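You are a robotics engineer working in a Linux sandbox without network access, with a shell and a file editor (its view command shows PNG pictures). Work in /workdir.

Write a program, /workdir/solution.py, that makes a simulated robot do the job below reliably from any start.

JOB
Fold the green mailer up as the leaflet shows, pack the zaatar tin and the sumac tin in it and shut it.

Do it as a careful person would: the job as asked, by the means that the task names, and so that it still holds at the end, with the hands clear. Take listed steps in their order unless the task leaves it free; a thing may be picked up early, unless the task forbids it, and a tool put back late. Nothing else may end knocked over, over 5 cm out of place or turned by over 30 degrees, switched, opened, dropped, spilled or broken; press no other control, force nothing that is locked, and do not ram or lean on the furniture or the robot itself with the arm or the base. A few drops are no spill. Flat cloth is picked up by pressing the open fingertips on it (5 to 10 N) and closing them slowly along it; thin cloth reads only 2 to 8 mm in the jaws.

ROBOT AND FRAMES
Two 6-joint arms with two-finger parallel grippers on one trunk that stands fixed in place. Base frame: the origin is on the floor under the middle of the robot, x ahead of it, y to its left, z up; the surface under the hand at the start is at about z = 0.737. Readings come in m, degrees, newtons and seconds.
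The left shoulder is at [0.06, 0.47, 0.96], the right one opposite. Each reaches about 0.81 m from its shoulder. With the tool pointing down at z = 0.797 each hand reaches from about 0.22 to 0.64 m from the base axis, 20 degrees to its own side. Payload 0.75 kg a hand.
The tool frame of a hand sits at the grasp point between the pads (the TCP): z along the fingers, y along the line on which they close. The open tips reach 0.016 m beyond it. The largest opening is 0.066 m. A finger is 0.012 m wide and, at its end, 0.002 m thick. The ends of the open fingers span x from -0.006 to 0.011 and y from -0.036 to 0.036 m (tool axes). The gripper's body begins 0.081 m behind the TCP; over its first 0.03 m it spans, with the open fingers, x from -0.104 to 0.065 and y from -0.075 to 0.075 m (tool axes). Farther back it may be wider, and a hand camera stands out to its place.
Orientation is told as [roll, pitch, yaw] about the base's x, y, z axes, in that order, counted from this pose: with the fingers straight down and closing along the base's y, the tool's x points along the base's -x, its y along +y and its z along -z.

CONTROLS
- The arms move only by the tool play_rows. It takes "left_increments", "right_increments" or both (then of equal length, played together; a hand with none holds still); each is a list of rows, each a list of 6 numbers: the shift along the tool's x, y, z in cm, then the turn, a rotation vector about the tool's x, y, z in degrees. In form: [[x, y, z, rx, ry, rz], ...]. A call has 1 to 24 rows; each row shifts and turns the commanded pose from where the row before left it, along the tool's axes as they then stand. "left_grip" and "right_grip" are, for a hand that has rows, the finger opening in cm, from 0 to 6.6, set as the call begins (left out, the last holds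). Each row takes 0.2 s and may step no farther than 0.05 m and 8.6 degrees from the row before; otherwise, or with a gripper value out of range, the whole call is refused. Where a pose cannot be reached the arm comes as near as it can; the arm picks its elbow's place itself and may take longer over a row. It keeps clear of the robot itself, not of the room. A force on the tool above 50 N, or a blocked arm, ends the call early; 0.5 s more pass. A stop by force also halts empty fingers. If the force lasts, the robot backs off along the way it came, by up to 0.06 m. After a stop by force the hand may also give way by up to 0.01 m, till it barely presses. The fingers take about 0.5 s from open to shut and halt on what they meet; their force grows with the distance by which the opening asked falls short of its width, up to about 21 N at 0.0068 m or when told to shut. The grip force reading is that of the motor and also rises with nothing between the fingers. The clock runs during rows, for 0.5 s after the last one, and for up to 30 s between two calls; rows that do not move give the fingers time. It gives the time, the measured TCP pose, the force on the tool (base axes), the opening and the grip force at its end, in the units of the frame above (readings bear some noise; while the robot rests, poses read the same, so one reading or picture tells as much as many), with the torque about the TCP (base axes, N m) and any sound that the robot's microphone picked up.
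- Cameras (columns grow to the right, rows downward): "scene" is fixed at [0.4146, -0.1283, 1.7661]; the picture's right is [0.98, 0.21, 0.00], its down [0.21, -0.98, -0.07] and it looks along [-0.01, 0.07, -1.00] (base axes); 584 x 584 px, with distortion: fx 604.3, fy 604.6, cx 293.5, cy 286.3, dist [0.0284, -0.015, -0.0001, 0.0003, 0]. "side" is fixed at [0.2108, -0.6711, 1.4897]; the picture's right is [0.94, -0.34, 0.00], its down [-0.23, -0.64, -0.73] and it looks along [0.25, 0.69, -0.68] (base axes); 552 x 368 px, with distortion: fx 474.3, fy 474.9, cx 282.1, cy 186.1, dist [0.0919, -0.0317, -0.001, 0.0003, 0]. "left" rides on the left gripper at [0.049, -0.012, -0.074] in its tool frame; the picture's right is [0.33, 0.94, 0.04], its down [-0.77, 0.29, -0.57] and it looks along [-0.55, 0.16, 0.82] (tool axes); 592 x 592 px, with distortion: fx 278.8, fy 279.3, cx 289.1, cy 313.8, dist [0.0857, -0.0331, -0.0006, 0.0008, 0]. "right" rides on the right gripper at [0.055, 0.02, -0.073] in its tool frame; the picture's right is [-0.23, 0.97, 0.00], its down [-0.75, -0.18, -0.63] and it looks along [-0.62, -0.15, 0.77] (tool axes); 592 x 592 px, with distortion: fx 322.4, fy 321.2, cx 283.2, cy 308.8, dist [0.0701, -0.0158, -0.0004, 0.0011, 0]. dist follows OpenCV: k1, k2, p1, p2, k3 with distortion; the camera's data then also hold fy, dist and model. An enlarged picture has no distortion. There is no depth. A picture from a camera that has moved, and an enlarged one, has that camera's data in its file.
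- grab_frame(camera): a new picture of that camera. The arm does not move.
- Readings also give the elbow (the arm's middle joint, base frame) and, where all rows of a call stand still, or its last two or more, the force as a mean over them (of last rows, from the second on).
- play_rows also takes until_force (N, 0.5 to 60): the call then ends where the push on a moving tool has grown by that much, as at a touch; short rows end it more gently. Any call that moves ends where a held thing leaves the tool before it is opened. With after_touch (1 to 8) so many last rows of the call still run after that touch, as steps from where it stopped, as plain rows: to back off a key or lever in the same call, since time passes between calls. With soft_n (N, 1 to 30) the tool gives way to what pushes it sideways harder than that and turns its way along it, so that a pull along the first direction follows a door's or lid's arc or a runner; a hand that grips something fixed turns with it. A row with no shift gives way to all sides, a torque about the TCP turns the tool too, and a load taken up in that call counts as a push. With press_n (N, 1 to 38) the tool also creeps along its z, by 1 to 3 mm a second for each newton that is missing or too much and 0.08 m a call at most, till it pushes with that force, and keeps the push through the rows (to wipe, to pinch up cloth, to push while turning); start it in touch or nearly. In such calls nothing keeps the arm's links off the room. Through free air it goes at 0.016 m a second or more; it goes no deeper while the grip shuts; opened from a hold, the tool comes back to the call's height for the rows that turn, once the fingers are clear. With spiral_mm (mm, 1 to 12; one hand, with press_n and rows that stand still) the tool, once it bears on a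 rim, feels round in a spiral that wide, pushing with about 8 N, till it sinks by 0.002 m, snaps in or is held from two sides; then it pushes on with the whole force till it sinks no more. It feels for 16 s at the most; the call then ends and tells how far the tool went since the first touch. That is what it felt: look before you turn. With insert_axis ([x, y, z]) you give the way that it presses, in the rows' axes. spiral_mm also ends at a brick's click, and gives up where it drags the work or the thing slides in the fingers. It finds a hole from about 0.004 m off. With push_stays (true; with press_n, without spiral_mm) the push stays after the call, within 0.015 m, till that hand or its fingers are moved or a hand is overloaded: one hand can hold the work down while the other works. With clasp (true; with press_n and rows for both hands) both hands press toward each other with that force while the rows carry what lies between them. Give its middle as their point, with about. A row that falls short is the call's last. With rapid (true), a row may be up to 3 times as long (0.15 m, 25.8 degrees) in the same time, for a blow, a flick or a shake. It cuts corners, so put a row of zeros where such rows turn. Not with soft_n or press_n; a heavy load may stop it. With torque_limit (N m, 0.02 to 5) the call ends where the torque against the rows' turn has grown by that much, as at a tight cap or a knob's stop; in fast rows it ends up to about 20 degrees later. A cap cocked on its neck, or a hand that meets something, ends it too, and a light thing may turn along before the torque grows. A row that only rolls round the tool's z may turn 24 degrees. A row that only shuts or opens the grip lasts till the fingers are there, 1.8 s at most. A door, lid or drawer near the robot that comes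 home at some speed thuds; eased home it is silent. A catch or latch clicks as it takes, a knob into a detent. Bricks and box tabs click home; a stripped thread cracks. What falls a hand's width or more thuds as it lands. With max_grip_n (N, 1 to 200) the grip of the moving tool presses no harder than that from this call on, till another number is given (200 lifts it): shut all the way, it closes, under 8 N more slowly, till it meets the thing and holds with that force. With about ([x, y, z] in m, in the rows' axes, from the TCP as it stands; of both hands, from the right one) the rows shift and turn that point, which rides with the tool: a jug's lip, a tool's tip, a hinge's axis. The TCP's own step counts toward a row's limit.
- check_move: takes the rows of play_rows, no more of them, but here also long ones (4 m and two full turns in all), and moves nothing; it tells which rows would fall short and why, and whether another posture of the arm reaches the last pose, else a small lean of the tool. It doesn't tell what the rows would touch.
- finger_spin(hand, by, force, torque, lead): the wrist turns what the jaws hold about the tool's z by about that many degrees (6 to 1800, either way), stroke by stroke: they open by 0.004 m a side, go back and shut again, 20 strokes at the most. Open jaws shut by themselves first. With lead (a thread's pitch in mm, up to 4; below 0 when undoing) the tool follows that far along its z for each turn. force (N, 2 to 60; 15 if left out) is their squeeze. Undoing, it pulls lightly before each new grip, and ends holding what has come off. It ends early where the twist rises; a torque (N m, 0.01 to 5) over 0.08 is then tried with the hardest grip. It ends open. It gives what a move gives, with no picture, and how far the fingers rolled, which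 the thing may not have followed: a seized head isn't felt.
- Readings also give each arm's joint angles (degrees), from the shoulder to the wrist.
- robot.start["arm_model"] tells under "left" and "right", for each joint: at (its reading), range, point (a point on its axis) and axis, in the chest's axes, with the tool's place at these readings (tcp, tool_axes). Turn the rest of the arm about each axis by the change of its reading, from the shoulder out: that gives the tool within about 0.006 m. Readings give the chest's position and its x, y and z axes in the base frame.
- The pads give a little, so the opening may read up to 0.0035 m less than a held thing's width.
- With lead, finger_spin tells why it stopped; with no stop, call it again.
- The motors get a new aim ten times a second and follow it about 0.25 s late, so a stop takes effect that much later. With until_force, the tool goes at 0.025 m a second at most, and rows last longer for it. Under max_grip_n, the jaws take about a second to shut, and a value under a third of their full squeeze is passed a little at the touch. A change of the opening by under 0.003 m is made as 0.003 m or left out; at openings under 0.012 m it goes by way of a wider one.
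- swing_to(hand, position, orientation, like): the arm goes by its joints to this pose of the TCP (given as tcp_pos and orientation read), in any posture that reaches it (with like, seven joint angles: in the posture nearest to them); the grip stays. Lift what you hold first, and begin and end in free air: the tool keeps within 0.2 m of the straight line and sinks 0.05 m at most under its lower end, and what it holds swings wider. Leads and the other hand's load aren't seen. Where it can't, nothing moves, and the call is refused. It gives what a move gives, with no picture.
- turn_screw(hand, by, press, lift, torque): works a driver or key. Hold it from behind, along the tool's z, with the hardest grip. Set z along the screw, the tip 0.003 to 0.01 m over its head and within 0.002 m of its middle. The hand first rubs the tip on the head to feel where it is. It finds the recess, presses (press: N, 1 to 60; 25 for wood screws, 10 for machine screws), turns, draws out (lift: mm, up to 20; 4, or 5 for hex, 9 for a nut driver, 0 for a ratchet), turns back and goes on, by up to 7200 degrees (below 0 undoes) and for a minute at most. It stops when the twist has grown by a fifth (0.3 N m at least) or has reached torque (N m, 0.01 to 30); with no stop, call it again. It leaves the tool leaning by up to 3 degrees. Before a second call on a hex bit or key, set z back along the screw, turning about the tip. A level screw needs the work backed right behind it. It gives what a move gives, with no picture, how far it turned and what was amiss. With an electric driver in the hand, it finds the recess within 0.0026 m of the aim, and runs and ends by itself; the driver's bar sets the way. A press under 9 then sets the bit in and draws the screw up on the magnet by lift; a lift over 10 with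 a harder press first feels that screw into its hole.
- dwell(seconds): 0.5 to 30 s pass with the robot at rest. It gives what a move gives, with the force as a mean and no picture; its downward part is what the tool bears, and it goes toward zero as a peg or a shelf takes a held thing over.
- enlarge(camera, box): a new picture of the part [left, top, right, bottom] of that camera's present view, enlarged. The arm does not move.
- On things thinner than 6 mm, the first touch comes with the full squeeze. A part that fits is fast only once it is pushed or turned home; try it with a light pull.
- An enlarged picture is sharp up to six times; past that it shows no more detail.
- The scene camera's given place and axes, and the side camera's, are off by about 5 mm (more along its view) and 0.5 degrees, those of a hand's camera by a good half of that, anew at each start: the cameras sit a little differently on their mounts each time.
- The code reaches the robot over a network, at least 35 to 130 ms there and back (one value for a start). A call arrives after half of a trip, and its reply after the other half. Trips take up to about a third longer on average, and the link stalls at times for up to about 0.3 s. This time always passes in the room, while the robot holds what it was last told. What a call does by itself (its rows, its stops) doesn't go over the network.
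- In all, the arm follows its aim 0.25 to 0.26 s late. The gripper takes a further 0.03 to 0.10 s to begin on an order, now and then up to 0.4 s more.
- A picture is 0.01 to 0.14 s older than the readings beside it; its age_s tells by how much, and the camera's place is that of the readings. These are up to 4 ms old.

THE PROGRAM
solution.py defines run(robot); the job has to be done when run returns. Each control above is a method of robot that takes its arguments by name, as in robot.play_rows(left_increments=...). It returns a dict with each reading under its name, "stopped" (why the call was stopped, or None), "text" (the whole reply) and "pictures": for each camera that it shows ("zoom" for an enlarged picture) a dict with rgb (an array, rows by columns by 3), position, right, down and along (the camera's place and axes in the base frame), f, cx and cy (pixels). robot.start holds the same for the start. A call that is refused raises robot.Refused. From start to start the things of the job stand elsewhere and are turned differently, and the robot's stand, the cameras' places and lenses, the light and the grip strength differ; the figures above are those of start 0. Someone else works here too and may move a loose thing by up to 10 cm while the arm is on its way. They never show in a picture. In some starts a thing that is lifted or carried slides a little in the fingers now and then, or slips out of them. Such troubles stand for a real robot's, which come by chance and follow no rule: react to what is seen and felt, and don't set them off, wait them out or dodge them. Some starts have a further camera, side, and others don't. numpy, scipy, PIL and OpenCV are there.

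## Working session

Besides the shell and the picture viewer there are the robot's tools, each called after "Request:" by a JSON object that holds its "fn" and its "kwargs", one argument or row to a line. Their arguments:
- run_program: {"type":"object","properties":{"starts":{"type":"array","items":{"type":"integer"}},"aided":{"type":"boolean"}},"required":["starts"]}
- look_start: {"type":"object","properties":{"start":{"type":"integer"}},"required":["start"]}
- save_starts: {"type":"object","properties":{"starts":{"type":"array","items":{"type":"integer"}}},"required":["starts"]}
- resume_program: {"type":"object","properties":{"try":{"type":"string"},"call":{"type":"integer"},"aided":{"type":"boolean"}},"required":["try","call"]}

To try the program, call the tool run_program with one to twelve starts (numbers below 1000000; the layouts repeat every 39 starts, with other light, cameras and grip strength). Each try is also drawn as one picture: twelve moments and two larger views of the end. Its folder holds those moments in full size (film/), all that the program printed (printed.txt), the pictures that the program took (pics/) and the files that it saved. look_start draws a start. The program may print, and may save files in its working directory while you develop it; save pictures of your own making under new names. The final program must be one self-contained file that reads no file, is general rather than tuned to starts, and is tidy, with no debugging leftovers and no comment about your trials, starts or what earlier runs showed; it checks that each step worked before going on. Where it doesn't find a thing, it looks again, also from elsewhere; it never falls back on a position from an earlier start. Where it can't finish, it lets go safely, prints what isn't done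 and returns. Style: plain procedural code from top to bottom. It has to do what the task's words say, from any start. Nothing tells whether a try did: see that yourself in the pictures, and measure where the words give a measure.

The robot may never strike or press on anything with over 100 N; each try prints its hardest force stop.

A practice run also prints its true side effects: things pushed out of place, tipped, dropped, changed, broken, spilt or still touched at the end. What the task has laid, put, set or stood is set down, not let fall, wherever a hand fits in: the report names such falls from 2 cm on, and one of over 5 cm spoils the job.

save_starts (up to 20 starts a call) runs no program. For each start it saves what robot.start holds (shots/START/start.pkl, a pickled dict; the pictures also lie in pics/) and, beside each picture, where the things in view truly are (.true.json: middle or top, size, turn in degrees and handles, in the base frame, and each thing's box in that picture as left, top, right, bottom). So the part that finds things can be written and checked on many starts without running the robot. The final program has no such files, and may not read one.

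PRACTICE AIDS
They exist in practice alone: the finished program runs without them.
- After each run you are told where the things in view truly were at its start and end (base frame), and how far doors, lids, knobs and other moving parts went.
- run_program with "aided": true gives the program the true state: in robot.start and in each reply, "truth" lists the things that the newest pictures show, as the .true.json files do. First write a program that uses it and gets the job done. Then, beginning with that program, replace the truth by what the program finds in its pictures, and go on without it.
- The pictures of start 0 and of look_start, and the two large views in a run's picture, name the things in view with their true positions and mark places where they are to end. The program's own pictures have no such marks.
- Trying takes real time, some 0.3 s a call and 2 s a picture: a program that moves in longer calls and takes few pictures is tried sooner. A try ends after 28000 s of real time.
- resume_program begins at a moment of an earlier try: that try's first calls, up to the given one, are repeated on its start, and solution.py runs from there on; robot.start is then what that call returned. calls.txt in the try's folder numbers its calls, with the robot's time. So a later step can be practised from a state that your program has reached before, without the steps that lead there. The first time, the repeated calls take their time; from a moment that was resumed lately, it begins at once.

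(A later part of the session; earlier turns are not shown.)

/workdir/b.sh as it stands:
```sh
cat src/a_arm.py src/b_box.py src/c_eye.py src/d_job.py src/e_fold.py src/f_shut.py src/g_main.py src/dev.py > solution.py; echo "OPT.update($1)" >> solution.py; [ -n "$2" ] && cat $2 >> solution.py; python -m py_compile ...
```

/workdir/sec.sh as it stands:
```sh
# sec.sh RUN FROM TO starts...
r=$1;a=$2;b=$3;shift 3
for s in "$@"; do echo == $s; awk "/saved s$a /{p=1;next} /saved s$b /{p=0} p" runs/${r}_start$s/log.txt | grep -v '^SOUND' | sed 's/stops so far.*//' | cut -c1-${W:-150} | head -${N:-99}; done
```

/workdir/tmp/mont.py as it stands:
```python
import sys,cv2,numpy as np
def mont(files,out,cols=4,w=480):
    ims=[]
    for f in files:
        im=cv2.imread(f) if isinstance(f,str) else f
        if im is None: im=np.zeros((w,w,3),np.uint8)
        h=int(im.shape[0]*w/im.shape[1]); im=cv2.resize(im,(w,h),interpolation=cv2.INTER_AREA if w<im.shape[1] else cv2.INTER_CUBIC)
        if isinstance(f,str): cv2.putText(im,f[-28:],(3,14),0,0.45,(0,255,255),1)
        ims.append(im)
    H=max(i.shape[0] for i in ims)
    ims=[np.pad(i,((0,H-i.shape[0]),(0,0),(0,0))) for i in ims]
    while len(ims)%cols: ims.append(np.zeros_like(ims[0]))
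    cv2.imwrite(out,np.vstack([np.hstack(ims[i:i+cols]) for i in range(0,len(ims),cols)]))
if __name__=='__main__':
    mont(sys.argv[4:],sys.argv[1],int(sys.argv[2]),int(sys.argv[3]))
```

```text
truly, parts that move: green mailer left inner wall turns from 90 (shut) to 0 (open) degrees: 0 at the start, 0 to 109.8 on the way, 85.9 at the end; green mailer left wall top turns from 90 (shut) to 0 (open) degrees: 0 at the start, -0.3 to 94.6 on the way, 93.4 at the end; green mailer left back ear turns from 90 (shut) to 0 (open) degrees: 0 at the start, -1.2 to 166.9 on the way, 89.5 at the end; green mailer front wall turns from 90 (shut) to 0 (open) degrees: 0 at the start, 0 to 90.5 on the way, 89.1 at the end; green mailer left outer wall turns from 90 (shut) to 0 (open) degrees: -0 at the start, -0.6 to 90.5 on the way, 89.5 at the end; green mailer left front ear turns from 90 (shut) to 0 (open) degrees: -0 at the start, -0 to 172 on the way, 89.5 at the end; green mailer left lid wing turns from 90 (shut) to 0 (open) degrees: 0 at the start, -0.5 to 101.9 on the way, 88.8 at the end; green mailer right front ear turns from 90 (shut) to 0 (open) degrees: -0 at the start, -0 to 172 on the way, 89.5 at the end

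start 198: the program ran to its end; ended at 1163 s after 1015 calls; force stops 0; side effects: none; picture: runs/113_start198/film.png
truly, at the start (base frame, m): green mailer middle [0.335, -0.135, 0.743], turned -94.0 degrees; zaatar tin middle [0.399, 0.18, 0.765], turned 32.0 degrees; green mailer inside top [0.339, -0.135, 0.744], turned -94.0 degrees; sumac tin middle [0.464, 0.149, 0.765], turned 82.0 degrees; green mailer front wall middle [0.249, -0.128, 0.743], turned to 0.0 degrees (shut 90.0, open 0.0); green mailer back wall middle [0.422, -0.142, 0.743], turned to -0.0 degrees (shut 90.0, open 0.0); green mailer left outer wall middle [0.345, -0.014, 0.743], turned to -0.0 degrees (shut 90.0, open 0.0); green mailer left front ear middle [0.259, -0.013, 0.743], turned to -0.0 degrees (shut 90.0, open 0.0); green mailer right outer wall middle [0.326, -0.256, 0.743], turned to -0.0 degrees (shut 90.0, open 0.0); green mailer left back ear middle [0.429, -0.026, 0.743], turned to 0.0 degrees (shut 90.0, open 0.0); green mailer left wall top middle [0.347, 0.016, 0.743], turned to 0.0 degrees (shut 90.0, open 0.0); green mailer left inner wall middle [0.349, 0.047, 0.743], turned to 0.0 degrees (shut 90.0, open 0.0); green mailer right front ear middle [0.241, -0.244, 0.743], turned to -0.0 degrees (shut 90.0, open 0.0); green mailer right back ear middle [0.411, -0.257, 0.743], turned to 0.0 degrees (shut 90.0, open 0.0); green mailer right wall top middle [0.324, -0.286, 0.743], turned to 0.0 degrees (shut 90.0, open 0.0); green mailer lid middle [0.506, -0.148, 0.743], turned to -0.0 degrees (shut 90.0, open 0.0)
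truly, at the end (base frame, m): green mailer middle [0.367, -0.079, 0.743], turned -93.0 degrees; zaatar tin middle [0.375, -0.115, 0.758], turned 19.0 degrees; green mailer inside top [0.371, -0.079, 0.744], turned -93.0 degrees; sumac tin middle [0.379, -0.031, 0.758], turned 17.0 degrees; green mailer right wall top middle [0.361, -0.169, 0.798], turned to 90.4 degrees (shut 90.0, open 0.0); green mailer right outer wall middle [0.361, -0.172, 0.771], turned to 89.5 degrees (shut 90.0, open 0.0); green mailer right front ear middle [0.328, -0.167, 0.77], turned to 89.5 degrees (shut 90.0, open 0.0); green mailer right lid wing middle [0.362, -0.161, 0.776], turned to 88.8 degrees (shut 90.0, open 0.0); green mailer right inner wall middle [0.362, -0.165, 0.771], turned to 88.8 degrees (shut 90.0, open 0.0); green mailer right back ear middle [0.394, -0.171, 0.769], turned to 89.5 degrees (shut 90.0, open 0.0); narrow beech board middle [0.426, 0.152, 0.747], turned 56.0 degrees; green mailer lid middle [0.367, -0.079, 0.796], turned to 91.1 degrees (shut 90.0, open 0.0); green mailer front wall middle [0.308, -0.075, 0.77], turned to 89.2 degrees (shut 90.0, open 0.0); green mailer tuck flap middle [0.311, -0.076, 0.769], turned to 88.5 degrees (shut 90.0, open 0.0); green mailer back wall middle [0.425, -0.083, 0.771], turned to 91.2 degrees (shut 90.0, open 0.0); green mailer left wall top middle [0.372, 0.011, 0.798], turned to 91.9 degrees (shut 90.0, open 0.0)
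truly, parts that move: green mailer front wall turns from 90 (shut) to 0 (open) degrees: 0 at the start, 0 to 91 on the way, 89.2 at the end; green mailer back wall turns from 90 (shut) to 0 (open) degrees: -0 at the start, -0 to 92.3 on the way, 91.2 at the end; green mailer left outer wall turns from 90 (shut) to 0 (open) degrees: -0 at the start, -1 to 90.5 on the way, 89.5 at the end; green mailer left front ear turns from 90 (shut) to 0 (open) degrees: -0 at the start, -0 to 171.4 on the way, 89.5 at the end; green mailer right outer wall turns from 90 (shut) to 0 (open) degrees: -0 at the start, -0 to 92.1 on the way, 89.5 at the end; green mailer left back ear turns from 90 (shut) to 0 (open) degrees: 0 at the start, -1.3 to 170.1 on the way, 89.5 at the end; green mailer left wall top turns from 90 (shut) to 0 (open) degrees: 0 at the start, -0.3 to 92.6 on the way, 91.9 at the end; green mailer left inner wall turns from 90 (shut) to 0 (open) degrees: 0 at the start, 0 to 108.7 on the way, 87.3 at the end
```

```bash
cd /workdir; sh b.sh "stop=1,last=8"
```

```text
(no output)
```

Request:
{"fn": "run_program", "kwargs": {
  "starts": [228,230],
  "aided": true
}}

```text
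start 228: the program ran to its end; ended at 736 s after 698 calls; force stops 0; side effects: tin board was pushed out of place; picture: runs/114_start228/film.png
truly, at the start (base frame, m): green mailer middle [0.305, -0.34, 0.747], turned -100.0 degrees; zaatar tin middle [0.368, 0.038, 0.771], turned 174.0 degrees; green mailer inside top [0.309, -0.341, 0.748], turned -100.0 degrees; sumac tin middle [0.367, -0.05, 0.771], turned -137.0 degrees; narrow beech board middle [0.377, -0.019, 0.751], turned 164.0 degrees; green mailer left inner wall middle [0.337, -0.161, 0.747], turned to 0.0 degrees (shut 90.0, open 0.0); green mailer left wall top middle [0.332, -0.191, 0.747], turned to 0.0 degrees (shut 90.0, open 0.0); green mailer left front ear middle [0.241, -0.211, 0.747], turned to -0.0 degrees (shut 90.0, open 0.0); green mailer left outer wall middle [0.326, -0.221, 0.747], turned to -0.0 degrees (shut 90.0, open 0.0); green mailer back wall middle [0.39, -0.355, 0.747], turned to -0.0 degrees (shut 90.0, open 0.0); green mailer right outer wall middle [0.284, -0.459, 0.747], turned to -0.0 degrees (shut 90.0, open 0.0); green mailer right back ear middle [0.368, -0.469, 0.747], turned to 0.0 degrees (shut 90.0, open 0.0); green mailer left back ear middle [0.409, -0.241, 0.747], turned to 0.0 degrees (shut 90.0, open 0.0); green mailer right wall top middle [0.278, -0.49, 0.747], turned to 0.0 degrees (shut 90.0, open 0.0); green mailer front wall middle [0.22, -0.325, 0.747], turned to 0.0 degrees (shut 90.0, open 0.0); green mailer right front ear middle [0.201, -0.439, 0.747], turned to -0.0 degrees (shut 90.0, open 0.0)
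truly, at the end (base frame, m): green mailer middle [0.391, -0.08, 0.747], turned -91.0 degrees; zaatar tin middle [0.365, 0.332, 0.771], turned 178.0 degrees; green mailer inside top [0.395, -0.08, 0.748], turned -91.0 degrees; sumac tin middle [0.37, 0.245, 0.771], turned -132.0 degrees; green mailer right lid wing middle [0.45, -0.183, 0.861], turned to 1.4 degrees (shut 90.0, open 0.0); green mailer left lid wing middle [0.454, 0.021, 0.861], turned to -0.4 degrees (shut 90.0, open 0.0); green mailer right wall top middle [0.39, -0.17, 0.802], turned to 88.3 degrees (shut 90.0, open 0.0); green mailer right outer wall middle [0.39, -0.173, 0.775], turned to 89.5 degrees (shut 90.0, open 0.0); green mailer left front ear middle [0.36, 0.011, 0.774], turned to 90.1 degrees (shut 90.0, open 0.0); green mailer right inner wall middle [0.39, -0.166, 0.775], turned to 91.0 degrees (shut 90.0, open 0.0); green mailer right front ear middle [0.356, -0.169, 0.774], turned to 89.5 degrees (shut 90.0, open 0.0); green mailer right back ear middle [0.423, -0.171, 0.774], turned to 89.5 degrees (shut 90.0, open 0.0); green mailer left back ear middle [0.427, 0.013, 0.774], turned to 82.7 degrees (shut 90.0, open 0.0); green mailer tuck flap middle [0.454, -0.081, 0.941], turned to 0.1 degrees (shut 90.0, open 0.0); green mailer lid middle [0.452, -0.081, 0.859], turned to -0.2 degrees (shut 90.0, open 0.0); green mailer left wall top middle [0.394, 0.072, 0.748], turned to -0.2 degrees (shut 90.0, open 0.0)
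truly, parts that move: green mailer left inner wall turns from 90 (shut) to 0 (open) degrees: 0 at the start, 0 to 0.7 on the way, 0.2 at the end; green mailer left wall top turns from 90 (shut) to 0 (open) degrees: 0 at the start, -0.3 to 0.3 on the way, -0.2 at the end; green mailer left front ear turns from 90 (shut) to 0 (open) degrees: -0 at the start, -0 to 172 on the way, 90.1 at the end; green mailer left outer wall turns from 90 (shut) to 0 (open) degrees: -0 at the start, -1.2 to 1.4 on the way, 0.9 at the end; green mailer back wall turns from 90 (shut) to 0 (open) degrees: -0 at the start, -0 to 92.3 on the way, 89.1 at the end; green mailer right outer wall turns from 90 (shut) to 0 (open) degrees: -0 at the start, -0 to 91.5 on the way, 89.5 at the end; green mailer right back ear turns from 90 (shut) to 0 (open) degrees: 0 at the start, -1.2 to 169 on the way, 89.5 at the end; green mailer left back ear turns from 90 (shut) to 0 (open) degrees: 0 at the start, -0.9 to 159.5 on the way, 82.7 at the end

start 230: the program ran to its end; ended at 192 s after 244 calls; force stops 0; side effects: tin board was pushed out of place; picture: runs/114_start230/film.png
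truly, at the start (base frame, m): green mailer middle [0.304, -0.214, 0.751], turned -65.0 degrees; zaatar tin middle [0.402, 0.098, 0.775], turned 110.0 degrees; green mailer inside top [0.308, -0.212, 0.753], turned -65.0 degrees; sumac tin middle [0.302, 0.074, 0.775], turned 122.0 degrees; narrow beech board middle [0.357, 0.082, 0.755], turned -90.0 degrees; green mailer left lid wing middle [0.418, -0.048, 0.751], turned to 0.0 degrees (shut 90.0, open 0.0); green mailer left back ear middle [0.333, -0.073, 0.751], turned to 0.0 degrees (shut 90.0, open 0.0); green mailer right back ear middle [0.431, -0.283, 0.751], turned to 0.0 degrees (shut 90.0, open 0.0); green mailer left inner wall middle [0.227, -0.049, 0.751], turned to 0.0 degrees (shut 90.0, open 0.0); green mailer right inner wall middle [0.382, -0.379, 0.751], turned to 0.0 degrees (shut 90.0, open 0.0); green mailer left wall top middle [0.24, -0.076, 0.751], turned to 0.0 degrees (shut 90.0, open 0.0); green mailer right wall top middle [0.369, -0.351, 0.751], turned to 0.0 degrees (shut 90.0, open 0.0); green mailer right lid wing middle [0.504, -0.233, 0.751], turned to 0.0 degrees (shut 90.0, open 0.0); green mailer left outer wall middle [0.253, -0.104, 0.751], turned to -0.0 degrees (shut 90.0, open 0.0); green mailer right outer wall middle [0.356, -0.323, 0.751], turned to -0.0 degrees (shut 90.0, open 0.0); mailer leaflet middle [0.708, -0.246, 0.882], turned -96.0 degrees
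truly, at the end (base frame, m): green mailer middle [0.304, -0.214, 0.751], turned -65.0 degrees; zaatar tin middle [0.414, 0.297, 0.775], turned 91.0 degrees; green mailer inside top [0.308, -0.212, 0.753], turned -65.0 degrees; sumac tin middle [0.311, 0.306, 0.775], turned 103.0 degrees; narrow beech board middle [0.367, 0.297, 0.755], turned -109.0 degrees; green mailer right wall top middle [0.369, -0.351, 0.751], turned to 0.0 degrees (shut 90.0, open 0.0); green mailer right inner wall middle [0.382, -0.379, 0.751], turned to 0.0 degrees (shut 90.0, open 0.0); green mailer right outer wall middle [0.356, -0.323, 0.751], turned to -0.0 degrees (shut 90.0, open 0.0); green mailer right front ear middle [0.276, -0.355, 0.751], turned to -0.0 degrees (shut 90.0, open 0.0); green mailer right back ear middle [0.431, -0.283, 0.751], turned to 0.0 degrees (shut 90.0, open 0.0); green mailer front wall middle [0.226, -0.25, 0.751], turned to 0.0 degrees (shut 90.0, open 0.0); green mailer back wall middle [0.383, -0.177, 0.751], turned to -0.0 degrees (shut 90.0, open 0.0); green mailer right lid wing middle [0.504, -0.233, 0.751], turned to 0.0 degrees (shut 90.0, open 0.0); green mailer left lid wing middle [0.418, -0.048, 0.751], turned to 0.0 degrees (shut 90.0, open 0.0); green mailer left inner wall middle [0.227, -0.049, 0.751], turned to 0.0 degrees (shut 90.0, open 0.0); green mailer left back ear middle [0.333, -0.073, 0.751], turned to 0.0 degrees (shut 90.0, open 0.0)
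truly, parts that move: green mailer left lid wing turns from 90 (shut) to 0 (open) degrees: 0 at the start, 0 to 0 on the way, 0 at the end; green mailer left back ear turns from 90 (shut) to 0 (open) degrees: 0 at the start, 0 to 0 on the way, 0 at the end; green mailer right back ear turns from 90 (shut) to 0 (open) degrees: 0 at the start, 0 to 0 on the way, 0 at the end; green mailer left inner wall turns from 90 (shut) to 0 (open) degrees: 0 at the start, 0 to 0 on the way, 0 at the end; green mailer right inner wall turns from 90 (shut) to 0 (open) degrees: 0 at the start, 0 to 0 on the way, 0 at the end; green mailer left wall top turns from 90 (shut) to 0 (open) degrees: 0 at the start, 0 to 0 on the way, 0 at the end; green mailer right wall top turns from 90 (shut) to 0 (open) degrees: 0 at the start, 0 to 0 on the way, 0 at the end; green mailer right lid wing turns from 90 (shut) to 0 (open) degrees: 0 at the start, 0 to 0 on the way, 0 at the end
FAIL t 192.2 the board does not slide aside make_room:1042 clear_board:999
```

```bash
cd /workdir && cp solution_113.py solution.py; W=150 sh sec.sh 114 8 9 228; sed -n '1,/saved s1 /p' runs/114_start230/log.txt | cut -c1-130 | head -40
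```

```text
== 228
L24 topR=7/3 [-1, -3, 0] 110
on Le[-1,-2,-1]F[-7,4,8] box[2,1,0,1,0] front=89 bearL=84 outerR=46 topR=3 innerR=37 fearR=90 bearR=88
drawn Le[1,3,0]F[5,0,13] box[2,0,0,1,0] back=84 fearL=92 bearL=92
pressed Le[1,3,-1]F[5,-2,23] box[1,0,0,1,0] back=85
L25 front=90 back=84 bearL=84/92 topR=7/3 [1, 3, 0] 245
laid Re[2,3,3]F[-3,-2,5] box[0,-3,0,1,0] front=90 outerR=90 topR=11 innerR=58 bearR=90
('upright', 5, 19.5) Le[-2,0,-1]F[-1,2,22]  back=90 fearL=92
(12, np.float64(64.0)) Re[-8,5,-3]F[-6,-5,18]  topR=20 innerR=82
(24, np.float64(58.0)) Re[-8,2,-7]F[0,-1,24]  front=89 outerR=85 topR=85 innerR=38 bearR=89
(32, np.float64(57.0)) Re[-8,0,-6]F[8,5,30] box[-1,-3,0,1,0] topR=92 innerR=17
(39, np.float64(56.9)) Re[-8,0,-5]F[10,6,41]  outerR=84 innerR=16
L26 bearL=85/91 outerR=49? topR=46/50 innerR=49/42 41
level Re[0,3,-1]F[-4,-5,3] box[0,-3,0,0,0] lid=-0 bearL=91 outerR=90 topR=56 innerR=48
(40, 40) Re[0,-2,-4]F[-5,-4,3]  outerR=88 topR=70 innerR=56
(40, 40) Re[-2,-2,-4]F[0,1,4]  outerR=87 topR=76 innerR=66
(32, 30) Re[-2,-2,-4]F[0,0,4]  outerR=88 topR=85 innerR=72
(24, 23) Re[-2,0,-2]F[0,2,10]  topR=87 innerR=77
STOP Le[-3,-1,0]F[-2,0,4] Re[-1,-6,-3]F[-2,-2,0] box[1,-2,0,1,0] fearL=93 bearL=94 outerR=90 topR=70 innerR=109 stopped in row 2 (right hand): the hel
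(16, 16) Re[-1,-3,-3]F[4,5,-5] box[1,-2,1,1,1] bearL=91
('shut', 8.3) Re[-2,-1,-4]F[4,5,-7] box[0,-2,2,0,1] outerL=1 fearL=92 innerR=111
(16, 0, 8.3, 5) Re[-4,-1,-3]F[2,4,16] box[-1,-2,0,0,0] fearL=91 bearL=89 topR=71 innerR=109
(27, 0, 8.6, 5) Re[-4,-1,0]F[-5,-5,27]  topR=76 innerR=104
(27, 6, 8.6, 2) Re[-4,-1,-2]F[7,5,11]  topR=80 innerR=100 heard: click, click
up Re[0,2,2]F[1,0,-5] 
pressed Re[-3,0,-2]F[3,0,19]  topR=90 innerR=91
L27 bearL=85/89 outerR=84/90 topR=88 innerR=103? ERR[ 0.9 -2.6 -0.3]t0 38
L28 fearL=90 bearL=82 80
blank [ 301.  -193.4] 25 0.86
board 0 [353.2 102.8] 0 [205 122] 1.07
table [753.  751.  751.  750.8] True
slid Le[-3,10,0]F[-13,5,30] box[304,-214,751,25,0]
board 0 [348.7 289.7] -7 [202 123] 1.04
push [ 0.  28.2  0. ] 1 14 0
slid Le[0,2,0]F[-6,5,15] 
board 0 [351.4 298.5] -10 [203 123] 1.03
push [ 0.  19.7  0. ] 1 14 0
slid Le[1,3,0]F[4,-4,0] 
board 0 [356.2 306. ] -15 [204 123] 1.04
push [ 0.  19.8  0. ] 1 14 0
slid Le[1,2,0]F[3,-5,1] 
board 0 [359.7 317. ] -18 [205 122] 1.03
push [ 0.  12.5  0. ] 1 14 0
slid Le[-3,-3,0]F[2,-7,2] 
FAIL t 192.2 the board does not slide aside make_room:1042 clear_board:999
```

```bash
cd /workdir && sed -n '600,814p' runs/113_start228/calls.txt | grep -v check_move | sed 's/ s play_rows//; s/ s grab_frame/G/; s/ s swing_to/SW/' | tr '\n' ';'; echo; cat tmp/dryall.py | head -40
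```

```text
600 603.9;601 604.0G;603 606.6;604 606.6G;606 615.9;608 617.4;610 619.4;612 621.0;614 623.3;616 624.5;618 625.7;620 628.1;622 633.5;624 634.7;625 634.8G;627 640.9;629 642.3;631 645.1;633 646.3;635 647.5;637 648.7;639 651.1;641 656.6;643 657.8;644 657.8G;646 663.0;648 665.9;650 667.8;652 669.1;654 670.3;656 671.3;658 672.3;660 675.2;662 678.4;663 678.5G;665 681.1;666 681.1G;668 690.3;670 695.7;672 701.1;674 704.0;676 705.7;678 708.5;680 709.7;682 712.7;684 716.2;685 716.9SW;686 717.0G;688 719.6;689 719.6G;691 730.3;693 732.3;694 733.0SW;695 733.1G;697 735.7;698 735.7G;700 747.0;702 748.4;704 750.4;706 752.0;708 754.4;710 755.6;711 755.6G;713 761.6;715 763.0;717 765.9;719 767.1;721 768.3;723 769.5;725 771.9;727 777.3;729 778.5;730 778.5G;732 781.1;734 786.1;736 791.6;738 797.0;740 800.6;742 801.8;744 804.6;746 805.8;748 808.9;750 812.3;751 813.0SW;752 813.1G;754 815.7;755 815.8G;757 826.3;759 827.5;760 828.3SW;761 828.3G;763 831.0;764 831.0G;766 841.5;768 842.9;770 844.9;772 846.4;774 848.8;776 850.2;777 850.3G;779 856.4;781 857.4;783 858.8;785 861.6;787 862.9;789 864.0;791 865.2;793 867.6;795 873.1;797 874.2;798 874.3G;800 876.8;802 882.2;804 886.8;806 891.8;808 893.0;810 895.8;812 897.0;814 900.0;
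import sys,warnings;warnings.simplefilter('ignore')
for f in 'a_arm b_box c_eye d_job e_fold f_shut g_main'.split(): exec(open(f'src/{f}.py').read())
import inspect
np.set_printoptions(suppress=True,precision=0,linewidth=200)
def show(*a,**k): pass
zshow=log=show
def check(*a): pass
here=aimed;S['force']={g:np.zeros(3) for g in HAND};S['adrift']=set();S['offsets']={g:np.zeros(6) for g in HAND};S['reply']={n+'_wrist_force':[0,0,12] for n in HAND.values()}
def opening(g): return max(S['gaps'][g],3)
def move(paths,step=25,grip=None,force=None,rest=1,**o):
    S['gaps'].update(grip or {})
    fr=[f.function for f in inspect.stack(0)[1:] if f.function not in('work','<module>','go','pinch','follow','touch_down','lift_off','twist_through','slide')]
    for g,p in paths.items():
        for T in S['box']@np.reshape(p,(-1,4,4)):
            try: R=reachable(g,T);l=np.linalg.norm(difference(T,R)[3:])
            except Failed: l=99
            S['Q'].setdefault((fr[-1],fr[0],'.LR'[g]),[]).append(np.r_[inverse(g,T),l,body_room(g,T) if 'body_room' in globals() else 99]);S['aim'][g]=T
def touch_down(poses,n): move(poses);return poses
def look(side,expected=None,views=VIEWS[:1]):
    S['angles'].update(as_left(side,expected or {}))
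    for v in views: work(side,v,grip=66)
    return as_left(side)
def find_tin(n): return S['tins'][n]
def hand_picture(g): pass
def ring_middle(p,n): return n
def board_home(): return level((380,-19,750,74))
def go(y,x=305):
    S['board size']=np.array([216,108]);S['clicks']=0
    S.update(box=level((x,y,743,0)),table=742,angles=dict.fromkeys(list(PANELS)[1:],0),locked=[],packed={},aim={},gaps={1:66,-1:66},Q={},tins=dict(zaatar=np.array([330,300,780.]),sumac=np.array([420,300,780.])))
    for g in HAND: S['aim'][g]=mirrored(tool((330,380,960),0,0,-30),g)
    for _,f,*a in STEPS[2:17]: f(*a)
    for k,Q in S['Q'].items():
        Q=np.array(Q);w=[]
        if abs(Q[:,5]).max()>160: w.append(('q6',(Q[:,5]%360).min().round(),(Q[:,5]%360).max().round()))
        if abs(Q[:,3]).max()>120: w.append(('q4',Q[:,3].min().round(),Q[:,3].max().round()))
        if Q[:,6].max()>0.5: w.append(('lean',Q[:,6].max().round(),Q[Q[:,6].argmax(),:6].round().tolist()))
        if Q[:,7].min()<20: w.append(('body',Q[:,7].min().round()))
        if w: print(y,*k,str(w).replace('np.float64',''))
for y in map(int,sys.argv[1:]): go(y)
```

```bash
cd /workdir && cmp solution.py solution_113.py && echo same && wc solution.py && ls runs | tail -20 && python tmp/mont.py tmp/ends.png 4 400 runs/113_*/film/11_*.png
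```

```text
same
 1818 11583 86640 solution.py
110_start213
110_start217
110_start222
110_start223
111_start223
112_start223
113_start198
113_start208
113_start214
113_start215
113_start224
113_start225
113_start226
113_start228
113_start229
113_start230
113_start232
113_start262
114_start228
114_start230
```

```bash
cd /workdir && cat runs/113_start228/printed.txt | tail -20; sed -n 655,700p runs/113_start228/calls.txt | cut -c1-260
```

```text
Beginning the step anew: stopped in row 12 (right hand): the arm was blocked (hand on something outside); the commanded pose is now the measured one.
Beginning the step anew: stopped in row 16 (right hand): the arm was blocked (hand on something outside); the commanded pose is now the measured one.
Stopped: stopped in row 22 (right hand): the arm was blocked (hand on something outside); the commanded pose is now the measured one. Not done: locking the right side wall, raising the left side wall, locking the left side wall, bringing the box to the middle, packing the zaatar tin, packing the sumac tin, folding the wings and the tuck flap, shutting the lid, pushing the mailer off the board's place, putting the board back
655 670.4 s check_move
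656 671.3 s play_rows
657 671.4 s check_move
658 672.3 s play_rows
659 672.4 s check_move
660 675.2 s play_rows
661 675.3 s check_move
662 678.4 s play_rows
663 678.5 s grab_frame
664 678.5 s check_move
665 681.1 s play_rows
666 681.1 s grab_frame
667 685.3 s check_move
668 690.3 s play_rows
669 690.4 s check_move
670 695.7 s play_rows
671 695.8 s check_move
672 701.1 s play_rows
673 701.2 s check_move
674 704.0 s play_rows
675 704.1 s check_move
676 705.7 s play_rows
677 705.8 s check_move
678 708.5 s play_rows
679 708.6 s check_move
680 709.7 s play_rows
681 709.8 s check_move
682 712.7 s play_rows
683 712.8 s check_move
684 716.2 s play_rows
685 716.9 s swing_to
686 717.0 s grab_frame
687 717.0 s check_move
688 719.6 s play_rows
689 719.6 s grab_frame
690 724.9 s check_move
691 730.3 s play_rows
692 730.3 s check_move
693 732.3 s play_rows
694 733.0 s swing_to
695 733.1 s grab_frame
696 733.1 s check_move
697 735.7 s play_rows
698 735.7 s grab_frame
699 741.7 s check_move
700 747.0 s play_rows
```

View /workdir/tmp/ends.png

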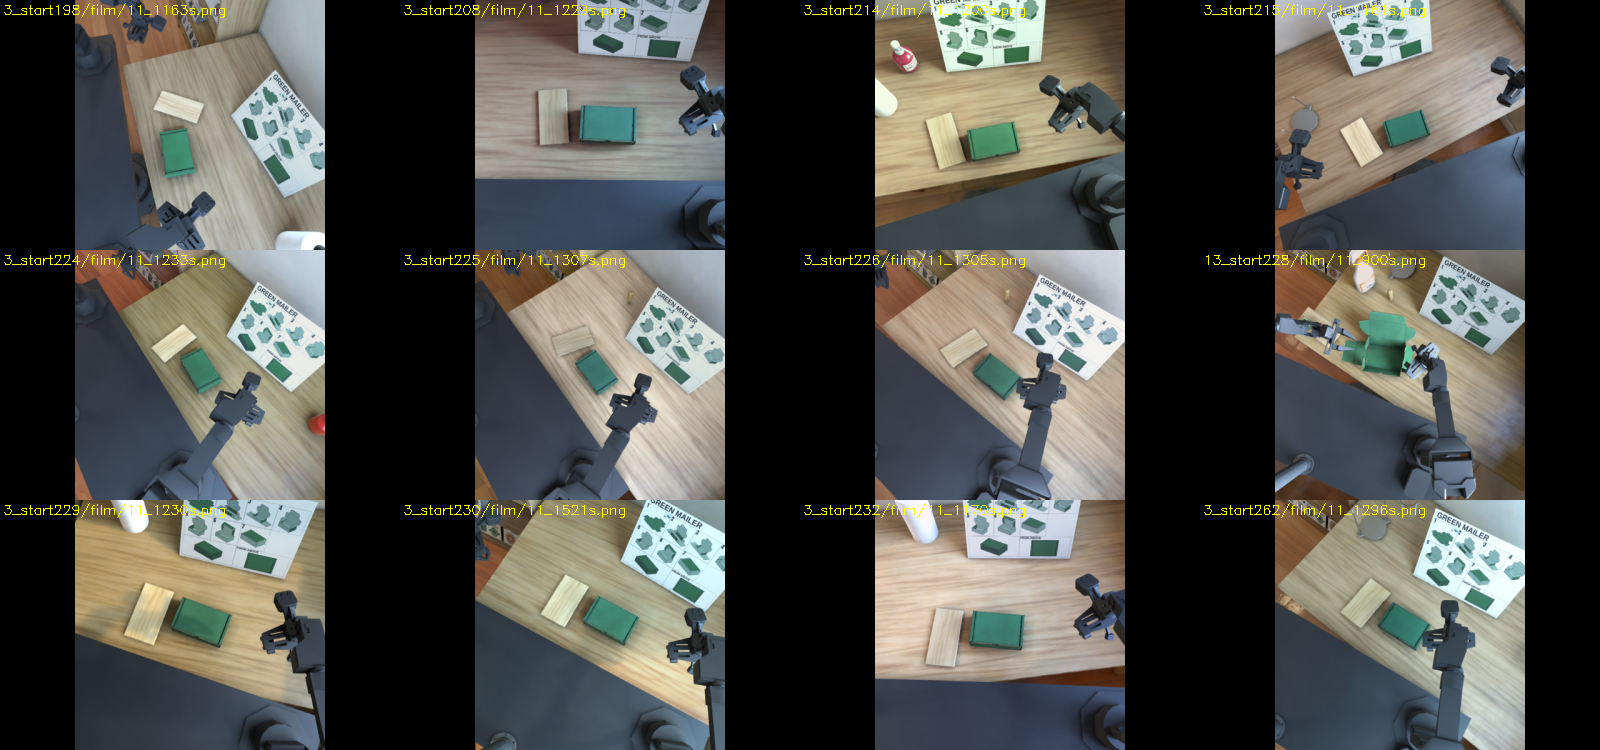

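```bash
cd /workdir && cat src/e_fold.py
```

```text
# ---------------------------------------------------------------- folding

def as_left(side, angles=None):
    """The creases' angles, with those of this side standing for the left ones."""
    angles = S["angles"] if angles is None else angles
    return {name if isinstance(name, str) else (name[0], name[1] * side): angle for name, angle in angles.items()}


VIEWS = [tool((-25, 140, 150), 5, -60, -60), tool((-50, 175, 135), 30, 130, -35)]
LID_VIEWS = [tool((-70, 150, 125), 62, 90, 0), tool((-70, 120, 185), 30, 90, -60)]


def look(side, expected=None, views=VIEWS[:1]):
    """This hand looks where the mailer lies and how its creases stand. Gives them as as_left does.

    expected holds the creases that were just worked on, with the angles at which they should have come to rest.
    """
    expected, before = as_left(side, expected or {}), S["box"]
    S["angles"].update(expected)
    for places in (views, VIEWS[::-1], VIEWS):
        pictures = []
        for place in places:
            work(side, place, 40, 66, rest=2)
            pin(side)
            pictures.append(hand_picture(side))
        keep(pictures,list(expected));bef=S['box'],dict(S['angles'])  # DEV
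        box, angles, misfit = fit_mailer(pictures, list(expected))
        settled, S["box"] = close_to(box, 25, 10) and misfit < 3500, box
        S["angles"],angles0=angles,S["angles"];looked(bef,expected,misfit);S["angles"]=angles0  # DEV
        if settled:
            worked = ["lid"] + [name for name, angle in S["angles"].items() if angle]
            S["angles"] = {name: max(angle, 0) if name in worked or angle > 12 else 0 for name, angle in angles.items()}
            S["tins"].update({name: apply(box, top) for name, top in S["packed"].items()})
            check(S["force"][-side][2] > -10 or close_to(before, 25, 10), "the mailer has been moved")
            return as_left(side)
    raise Failed("the mailer does not look as it should")


def slope(side, name):
    """The angle at which the edge by which a panel is lifted stands over its crease. The back wall is lifted by the lid."""
    return as_left(side)[name] + 0.65 * S["angles"]["lid"] * (name == "back")


def against(hinge, angle, inward, onward, turn=0):
    """A force on a panel's edge: toward its hinge and on along its arc."""
    return hinge[:3, :3] @ (rot("y", -angle) @ (-inward, -inward * np.tan(np.radians(turn)), onward))


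def about(hinge, angle):
    return hinge @ pose(axes=rot("y", -angle)) @ np.linalg.inv(hinge)


def prise_up(side, name, push, onward, edge, bow, slant, gap, flip, turn, rises):
    """Lifts a panel that lies flat: a pad pushes on its edge and takes it up by friction.

    edge is the place on the edge, from the panel's crease; bow holds the angles that the creases are bent to.
    """
    angles = {**as_left(side), **dict.fromkeys(bow, 0)}
    hinge, (reach, along) = crease(name, angles), edge

    def at(part, out):
        point = apply(panel(name, {**angles, **{n: a * part for n, a in bow.items()}}), (reach + out, along, height))
        return pad(pose(point, hinge[:3, :3]), 0, (0, 0, 0), np.interp(part, (0, 1), rises), slant, gap, flip, turn)

    def bear(inward, down):
        work(side, at(0, 0), 3, force=against(hinge, 0, inward, -down, turn))
        return (mirrored(here(side), side) - at(0, 0))[:3, 3] @ hinge[:3, 0]

    def follow(parts, inward, onward):
        work(side, [at(part, 0) for part in parts], 10, rest=0,
             force=[against(hinge, part * sum(bow.values()), inward, onward * min(1, 3 * part), turn) for part in parts])

    height = 6 * abs(sin(slant)) - CARD / 2
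    before = at(0, 9)
    work(side, shifted(before, z=80), 35, gap, rest=0)
    for weight in (4, 7, 10):  # a tip that bears too lightly on the table rides over the edge
        work(side, shifted(before, z=9), 35)
        table = touch_down({side: mirrored(before, side)}, weight)[side][2, 3]
        height += np.clip(table, before[2, 3] - 3, before[2, 3] + 3) - at(0, 9)[2, 3]
        for inward, eased in ((5, 2), (7, 3), (9, 3), (11, 4)):
            short = bear(inward, weight - eased)
            if short < 3.5:
                break
        if short > -5:
            break
    bear(2, weight + 3)  # seats the tip on the table, so that it takes the whole thickness of the edge
    reach += np.clip(bear(6, weight + 1), -4, 3)
    show(('in', weight, inward, round(short), round(reach-edge[0]), round(height)))  # DEV
    follow(np.linspace(0, 1, 15)[1:], push, onward)
    show('top', [side])  # DEV
    follow(np.linspace(1, 0.45, 5)[1:], 2, 0)
    work(side, [at(0.45, 12), shifted(at(0.45, 12), z=70)], 15, rest=0)


def push_over(side, name, edge, slant, gap, flip, turn, rises, goal, depth, newtons):
    """Sets a pad behind the raised edge of a panel and folds it to goal. Gives the way back."""
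    hinge, (reach, along), start = crease(name, as_left(side)), edge, slope(side, name)
    depth = min(depth, reach * sin(start) - 3)

    def at(angle):
        share = np.clip((angle - rises[1] + 15) / 30, 0, 1)
        behind = pad(hinge, angle, (reach - depth * share, along, -CARD / 2), np.clip(angle, *rises), slant, gap, flip, turn)
        return back_off(behind, -depth * (1 - share))

    clear = pose(hinge[:3, 0] * 9)
    work(side, [shifted(clear @ at(start), z=80), shifted(clear @ back_off(at(start), depth), z=10)], 35, gap, rest=0)
    work(side, [clear @ back_off(at(start), depth), clear @ at(start)], 8)
    work(side, at(start), 4, force=-hinge[:3, 0] * min(newtons, 4), rest=0)
    folding = np.linspace(start, goal, 16)
    work(side, [at(a) for a in folding], 15,
         force=[against(hinge, a, np.interp(np.clip(a, *rises) - a, (15, 55), (0, 5)), newtons, turn) for a in folding])
    show('over', [side])  # DEV
    rest = max(0.55 * goal - 10, start + 5)
    return [at(a) for a in np.linspace(goal, rest, 8)] + [clear @ back_off(at(rest), 60)]


def pinching(name, angle, place, slant, flip, angles):
    """The pose in which a hand holds a panel by its faces."""
    return pad(crease(name, angles), angle, (*place, 0), angle, slant, 0, flip)


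def pinch(side, T):
    work(side, T, 8)
    work(side, T, grip=0, rest=4)
    check(0.8 < opening(side) < 7, "the fingers missed the card")


def lift_by_ear(side, slant, flip):
    ear = ("front ear", 1)
    push_over(side, ear, (55, 22), slant, 28, flip, 0, (62, 62), 60, 18, 2)
    held = pinching(ear, 62, (20, 28), slant, flip, as_left(side))
    pinch(side, held)
    hinge = crease("front", {})
    rising = range(3, 46, 3)
    work(side, [about(hinge, a) @ held for a in rising], force=[against(hinge, a, 0, 3) for a in rising])
    work(side, [about(hinge, a) @ held for a in (42, 36, 30, 26)])
    work(side, about(hinge, 26) @ held, grip=28, rest=2)
    work(side, back_off(about(hinge, 26) @ held, 70), 12, rest=0)


def sweep_ear(side, wall, goal, posture):
    """The shut fingers take an ear of a standing wall round to goal and let it spring back."""
    name, angles = (wall + " ear", 1), as_left(side)
    start, rest = angles.get(name, 0) - 20, 0.55 * goal - 20

    def at(angle):
        gives = np.interp(angle, (start + 15, start + 35, 85, 150), (0, 12, 10, 0)) * (angles[wall] < 80)
        along = 22 if wall == "front" else -14
        x, y, z = apply(crease(name, {wall: angles[wall] + gives}), rot("y", -angle) @ (43, along, -5))
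        behind = np.interp(angle, (-5, 15), (24, 0)) * (wall == "back")
        return level((x, y, max(z, 7), -behind)) @ tool((0, 0, 0), *posture)

    def clear(angle):
        return shifted(at(angle), 18 * (angle <= 0 and wall == "back"), 20 * (angle > 0))

    work(side, [back_off(clear(start), 100), back_off(clear(start), 35)], 35, 0, rest=0)
    work(side, [clear(start)] + [at(a) for a in np.linspace(start, goal, 16)], 12)
    show('swept', [side])  # DEV
    start = max(start, rest - 15)
    work(side, [at(a) for a in np.linspace(goal, rest, 8)] + [clear(rest), back_off(clear(rest), 100)], 20, rest=0)


def hold_front(side, height=25, slant=21):
    """This hand takes the front wall by its faces, stands it upright and presses the mailer down. The other lets go."""
    angles = np.linspace(S["angles"]["front"], 90, 7)
    path = [pad(crease("front", {}), angle, (height, -51, 0), max(angle, 80), -slant, 0) for angle in angles]
    gap = np.interp(angles[0], (45, 85), (62, 24))
    work(side, [shifted(path[0], y=40, z=110), shifted(path[0], -42 * cos(max(angles[0], 80)), 0, 42)], 35, gap, rest=0)
    pinch(side, path[0])
    work(side, path, force=np.linspace((0, 0, -4), (0, 0, -20), 7))
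    S["angles"]["front"] = 90
    if opening(-side) < 7:
        let_go(-side)


def let_go(side):
    move({side: here(side)}, rest=0)
    move({side: aimed(side)}, grip={side: 24}, rest=2)
    move({side: [shifted(aimed(side), z=40), shifted(aimed(side), y=50 * side, z=110)]}, 15, rest=0)


def on_inner_wall(angles, reach, rise, gap, flip=-1):
    """The hand with its outer pad on the outside of the left inner wall."""
    point = apply(panel(("inner", 1), dict(zip(SIDE_WALL, angles))), (reach, 14, -CARD / 2))
    return pad(pose(point, rot("z", 90)), 0, (0, 0, 0), rise, np.interp(angles[0], (0, 60), (5, 13)), gap, flip)


def raise_side(side):
    """Pushes a lifted side wall upright and bends its inner half inward."""
    start = np.array([as_left(side)[name] for name in SIDE_WALL])
    depth = min(14, on_inner_wall(start, 53, 90, 0)[2, 3] - 4)
    flip = -1 if S["locked"] else 1  # the hand's wide side must keep off an upright lid

    def at(angles):
        share = np.clip((sum(angles) - 60) / 30, 0, 1)
        return back_off(on_inner_wall(angles, 53 - depth * share, 73, 40, flip), -depth * (1 - share))

    before = shifted(at(start), y=8)
    work(side, [shifted(before, z=60), shifted(back_off(before, depth), z=10)], 35, 40, rest=0)
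    work(side, [back_off(before, depth), before], 8)
    work(side, at(start), 4, force=(0, -4, 0))
    upright, bent, rest = np.maximum((85, 15, 20), start), (91, 44, 44), (45, 22, 22)
    work(side, [at(a) for a in np.r_[np.linspace(start, upright, 12), np.linspace(upright, bent, 8)]], 8,
         force=np.r_[np.linspace((0, -4, 2), (0, -2, 0), 12), np.linspace((0, -2, 0), (0, -1, -4), 8)])
    zshow('bent', side)  # DEV
    work(side, [at(a) for a in np.linspace(bent, rest, 8)] + [shifted(at(rest), y=10, z=50)], 20, rest=0)


def roll_in(side):
    """One finger takes the inner wall down while the other backs the outer wall; then they squeeze the tabs home.

    Tells whether the two walls have come together.
    """
    def over(y, z, rise=68):  # leaning, so that the outer finger meets the wall below its crease
        return pad(pose((-14, y, z), rot("z", 90)), 0, (0, 0, 0), rise, 13, -48, -1)

    def astride(gap, height):
        return pad(pose((-14, 96.5, height), rot("z", 90)), 0, (0, 0, 0), 90, 13, gap, -1)

    def rocking(height, angle):
        return [astride(13, height) @ pose(axes=rot("y", a)) for a in (0, angle, -angle, 0)]

    bend = sum(as_left(side)[name] for name in SIDE_WALL[1:])
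    out, low = np.interp(bend, (55, 88), (9, 0)), np.interp(bend, (55, 88, 100, 112), (69, 60, 60, 56))
    work(side, [over(120 + out, 135), over(110 + 2 * out, 100)], 35, 44, rest=0)
    work(side, [over(106 + 2 * out, 74 + out), over(98 + out, low + 1), over(78, low - 2), over(54, 53, 78)], 7,
         force=np.linspace((0, 0, -1), (0, -3, -2), 4), rest=0)
    zshow('level', side)  # DEV
    for gap, height in ((40, 42), (40, 26), (32, 14), (24, 10), (16, 11)):
        work(side, astride(gap, height), 4, gap, force=(0, 0, -5), rest=0)
        zshow((gap, round(opening(side))), side)  # DEV
        check(here(side)[2, 3] < height + 10, "the inner wall does not go down")
    for gap, newtons in ((7, 27), (4, 32), (6, 35)):
        work(side, astride(13, 14), 3, gap, force=(0, 0, -3), rest=3)
        zshow(('shut', opening(side)), side)  # DEV
        for _ in range(3):
            if opening(side) > 11:
                work(side, astride(16, 9), 4, opening(side) + 4, force=(0, 0, -5), rest=2)
                work(side, rocking(13, 5), 3, gap, force=(0, 0, -3))
                zshow(('again', opening(side)), side)  # DEV
        for share, angle in ((0.6, 0), (1, 0), (1, 6)):
            if S["clicks"] < 2 and opening(side) < 13:
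                work(side, rocking(here(side)[2, 3] - 1, angle), 3, force=(0, 0, -newtons * share), rest=0)
                zshow((round(newtons*share), angle, opening(side),round(here(side)[2,3])), side)  # DEV
        together = opening(side) < 11
        work(side, astride(13, 8), force=(0, 0, -3), rest=0)
        if S["clicks"] > 1 or gap == 6:
            break
        work(side, astride(13, 8), grip=opening(side) + 4, force=(0, 0, -3), rest=2)
        work(side, astride(13, 16), 4, rest=0)
    work(side, astride(13, 8), grip=24, rest=2)
    work(side, astride(13, 75), 15, rest=0)
    zshow('up', side)  # DEV
    work(side, astride(18, 72), 10, 0, rest=2)
    work(side, [astride(18, 59)] * 2, 5, force=[(0, 0, -4), (0, 0, -22)], rest=2)
    zshow('pressed', side)  # DEV
    lift_off([side], 60)
    return together or S["clicks"] > 1


def on_ears(wall, ear, gap=26):
    """The hand with a finger across each left ear, where the back wall and its ear stand at these angles."""
    name = ("back ear", 1)
    contact = pose(apply(panel(name, {"back": wall, name: ear}), (39, -46.3, 0)), rot("y", max(wall, 86) - 92))
    return contact @ tool((0, 0, 0), 66, 90, -90) @ pose((-11.5, -6 - gap / 2, 19))


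def hold_ears(side):
    """Lays a finger across each ear of this side and presses them down, which raises both walls.

    The back wall is left leaning a little, or the side wall would not pass the wing.
    """
    now, upright = (S["angles"]["back"], S["angles"]["back ear", side]), (86, 100)
    start = on_ears(*now)
    work(side, [shifted(start, -10, 70, 60), shifted(start, -4, 40, 16), shifted(start, 0, 0, 10)], 30, 26, rest=0)
    work(side, start, 3, force=(0, 0, -5), rest=0)
    show('on', [side])  # DEV
    work(side, [on_ears(*both) for both in np.linspace(now, upright, 10)], force=(-2, -2, -10))
    show('drawn', [side])  # DEV
    work(side, on_ears(*upright), force=(0, -5, -22))
    show('pressed', [side])  # DEV


def draw_upright(side):
    """The fingers on the ears close a little and so draw the back wall upright, whose ear would else stand too high."""
    lean = min(89 - S["angles"]["back"], 10)
    if lean > 2:
        gap = 26 - max(0.85 * lean, 3.1)
        work(side, on_ears(86 + lean, 100, gap), 3, gap, force=(0, -5, -22), rest=2)
        S["angles"]["back"] += lean
        show(('upright', round(lean), opening(side)), [side])  # DEV


def level_fingers(point):
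    """The fingers reach in from the side with their lower edge level and its end at point."""
    return tool(point, 70, 90, -90) @ pose((-6, 0, 0))


def iron_top(side):
    """The shut fingers lay the side wall's top over the ears and press its crease in."""
    def at(y, z):
        return level_fingers((-10, y, z))

    work(side, [at(175, 140), at(170, 64)], 35, 0, rest=0)
    work(side, [at(120, 68), at(95, 72), at(76, 68)], 10, force=(0, -3, 0), rest=0)
    zshow('laid', side)  # DEV
    if not S["locked"]:
        draw_upright(-side)
    for y, z, newtons in ((73, 61, 12), (70, 59, 24), (68, 57, 32), (68, 56, 39)):
        if newtons < 35 or here(side)[2, 3] > 54.5:
            work(side, at(y, z), 3, force=(0, -6, -newtons))
            zshow((newtons, round(here(side)[2, 3], 1)), side)  # DEV
    work(side, [at(72, 70), at(110, 100), at(150, 130)], 20, rest=0)
```

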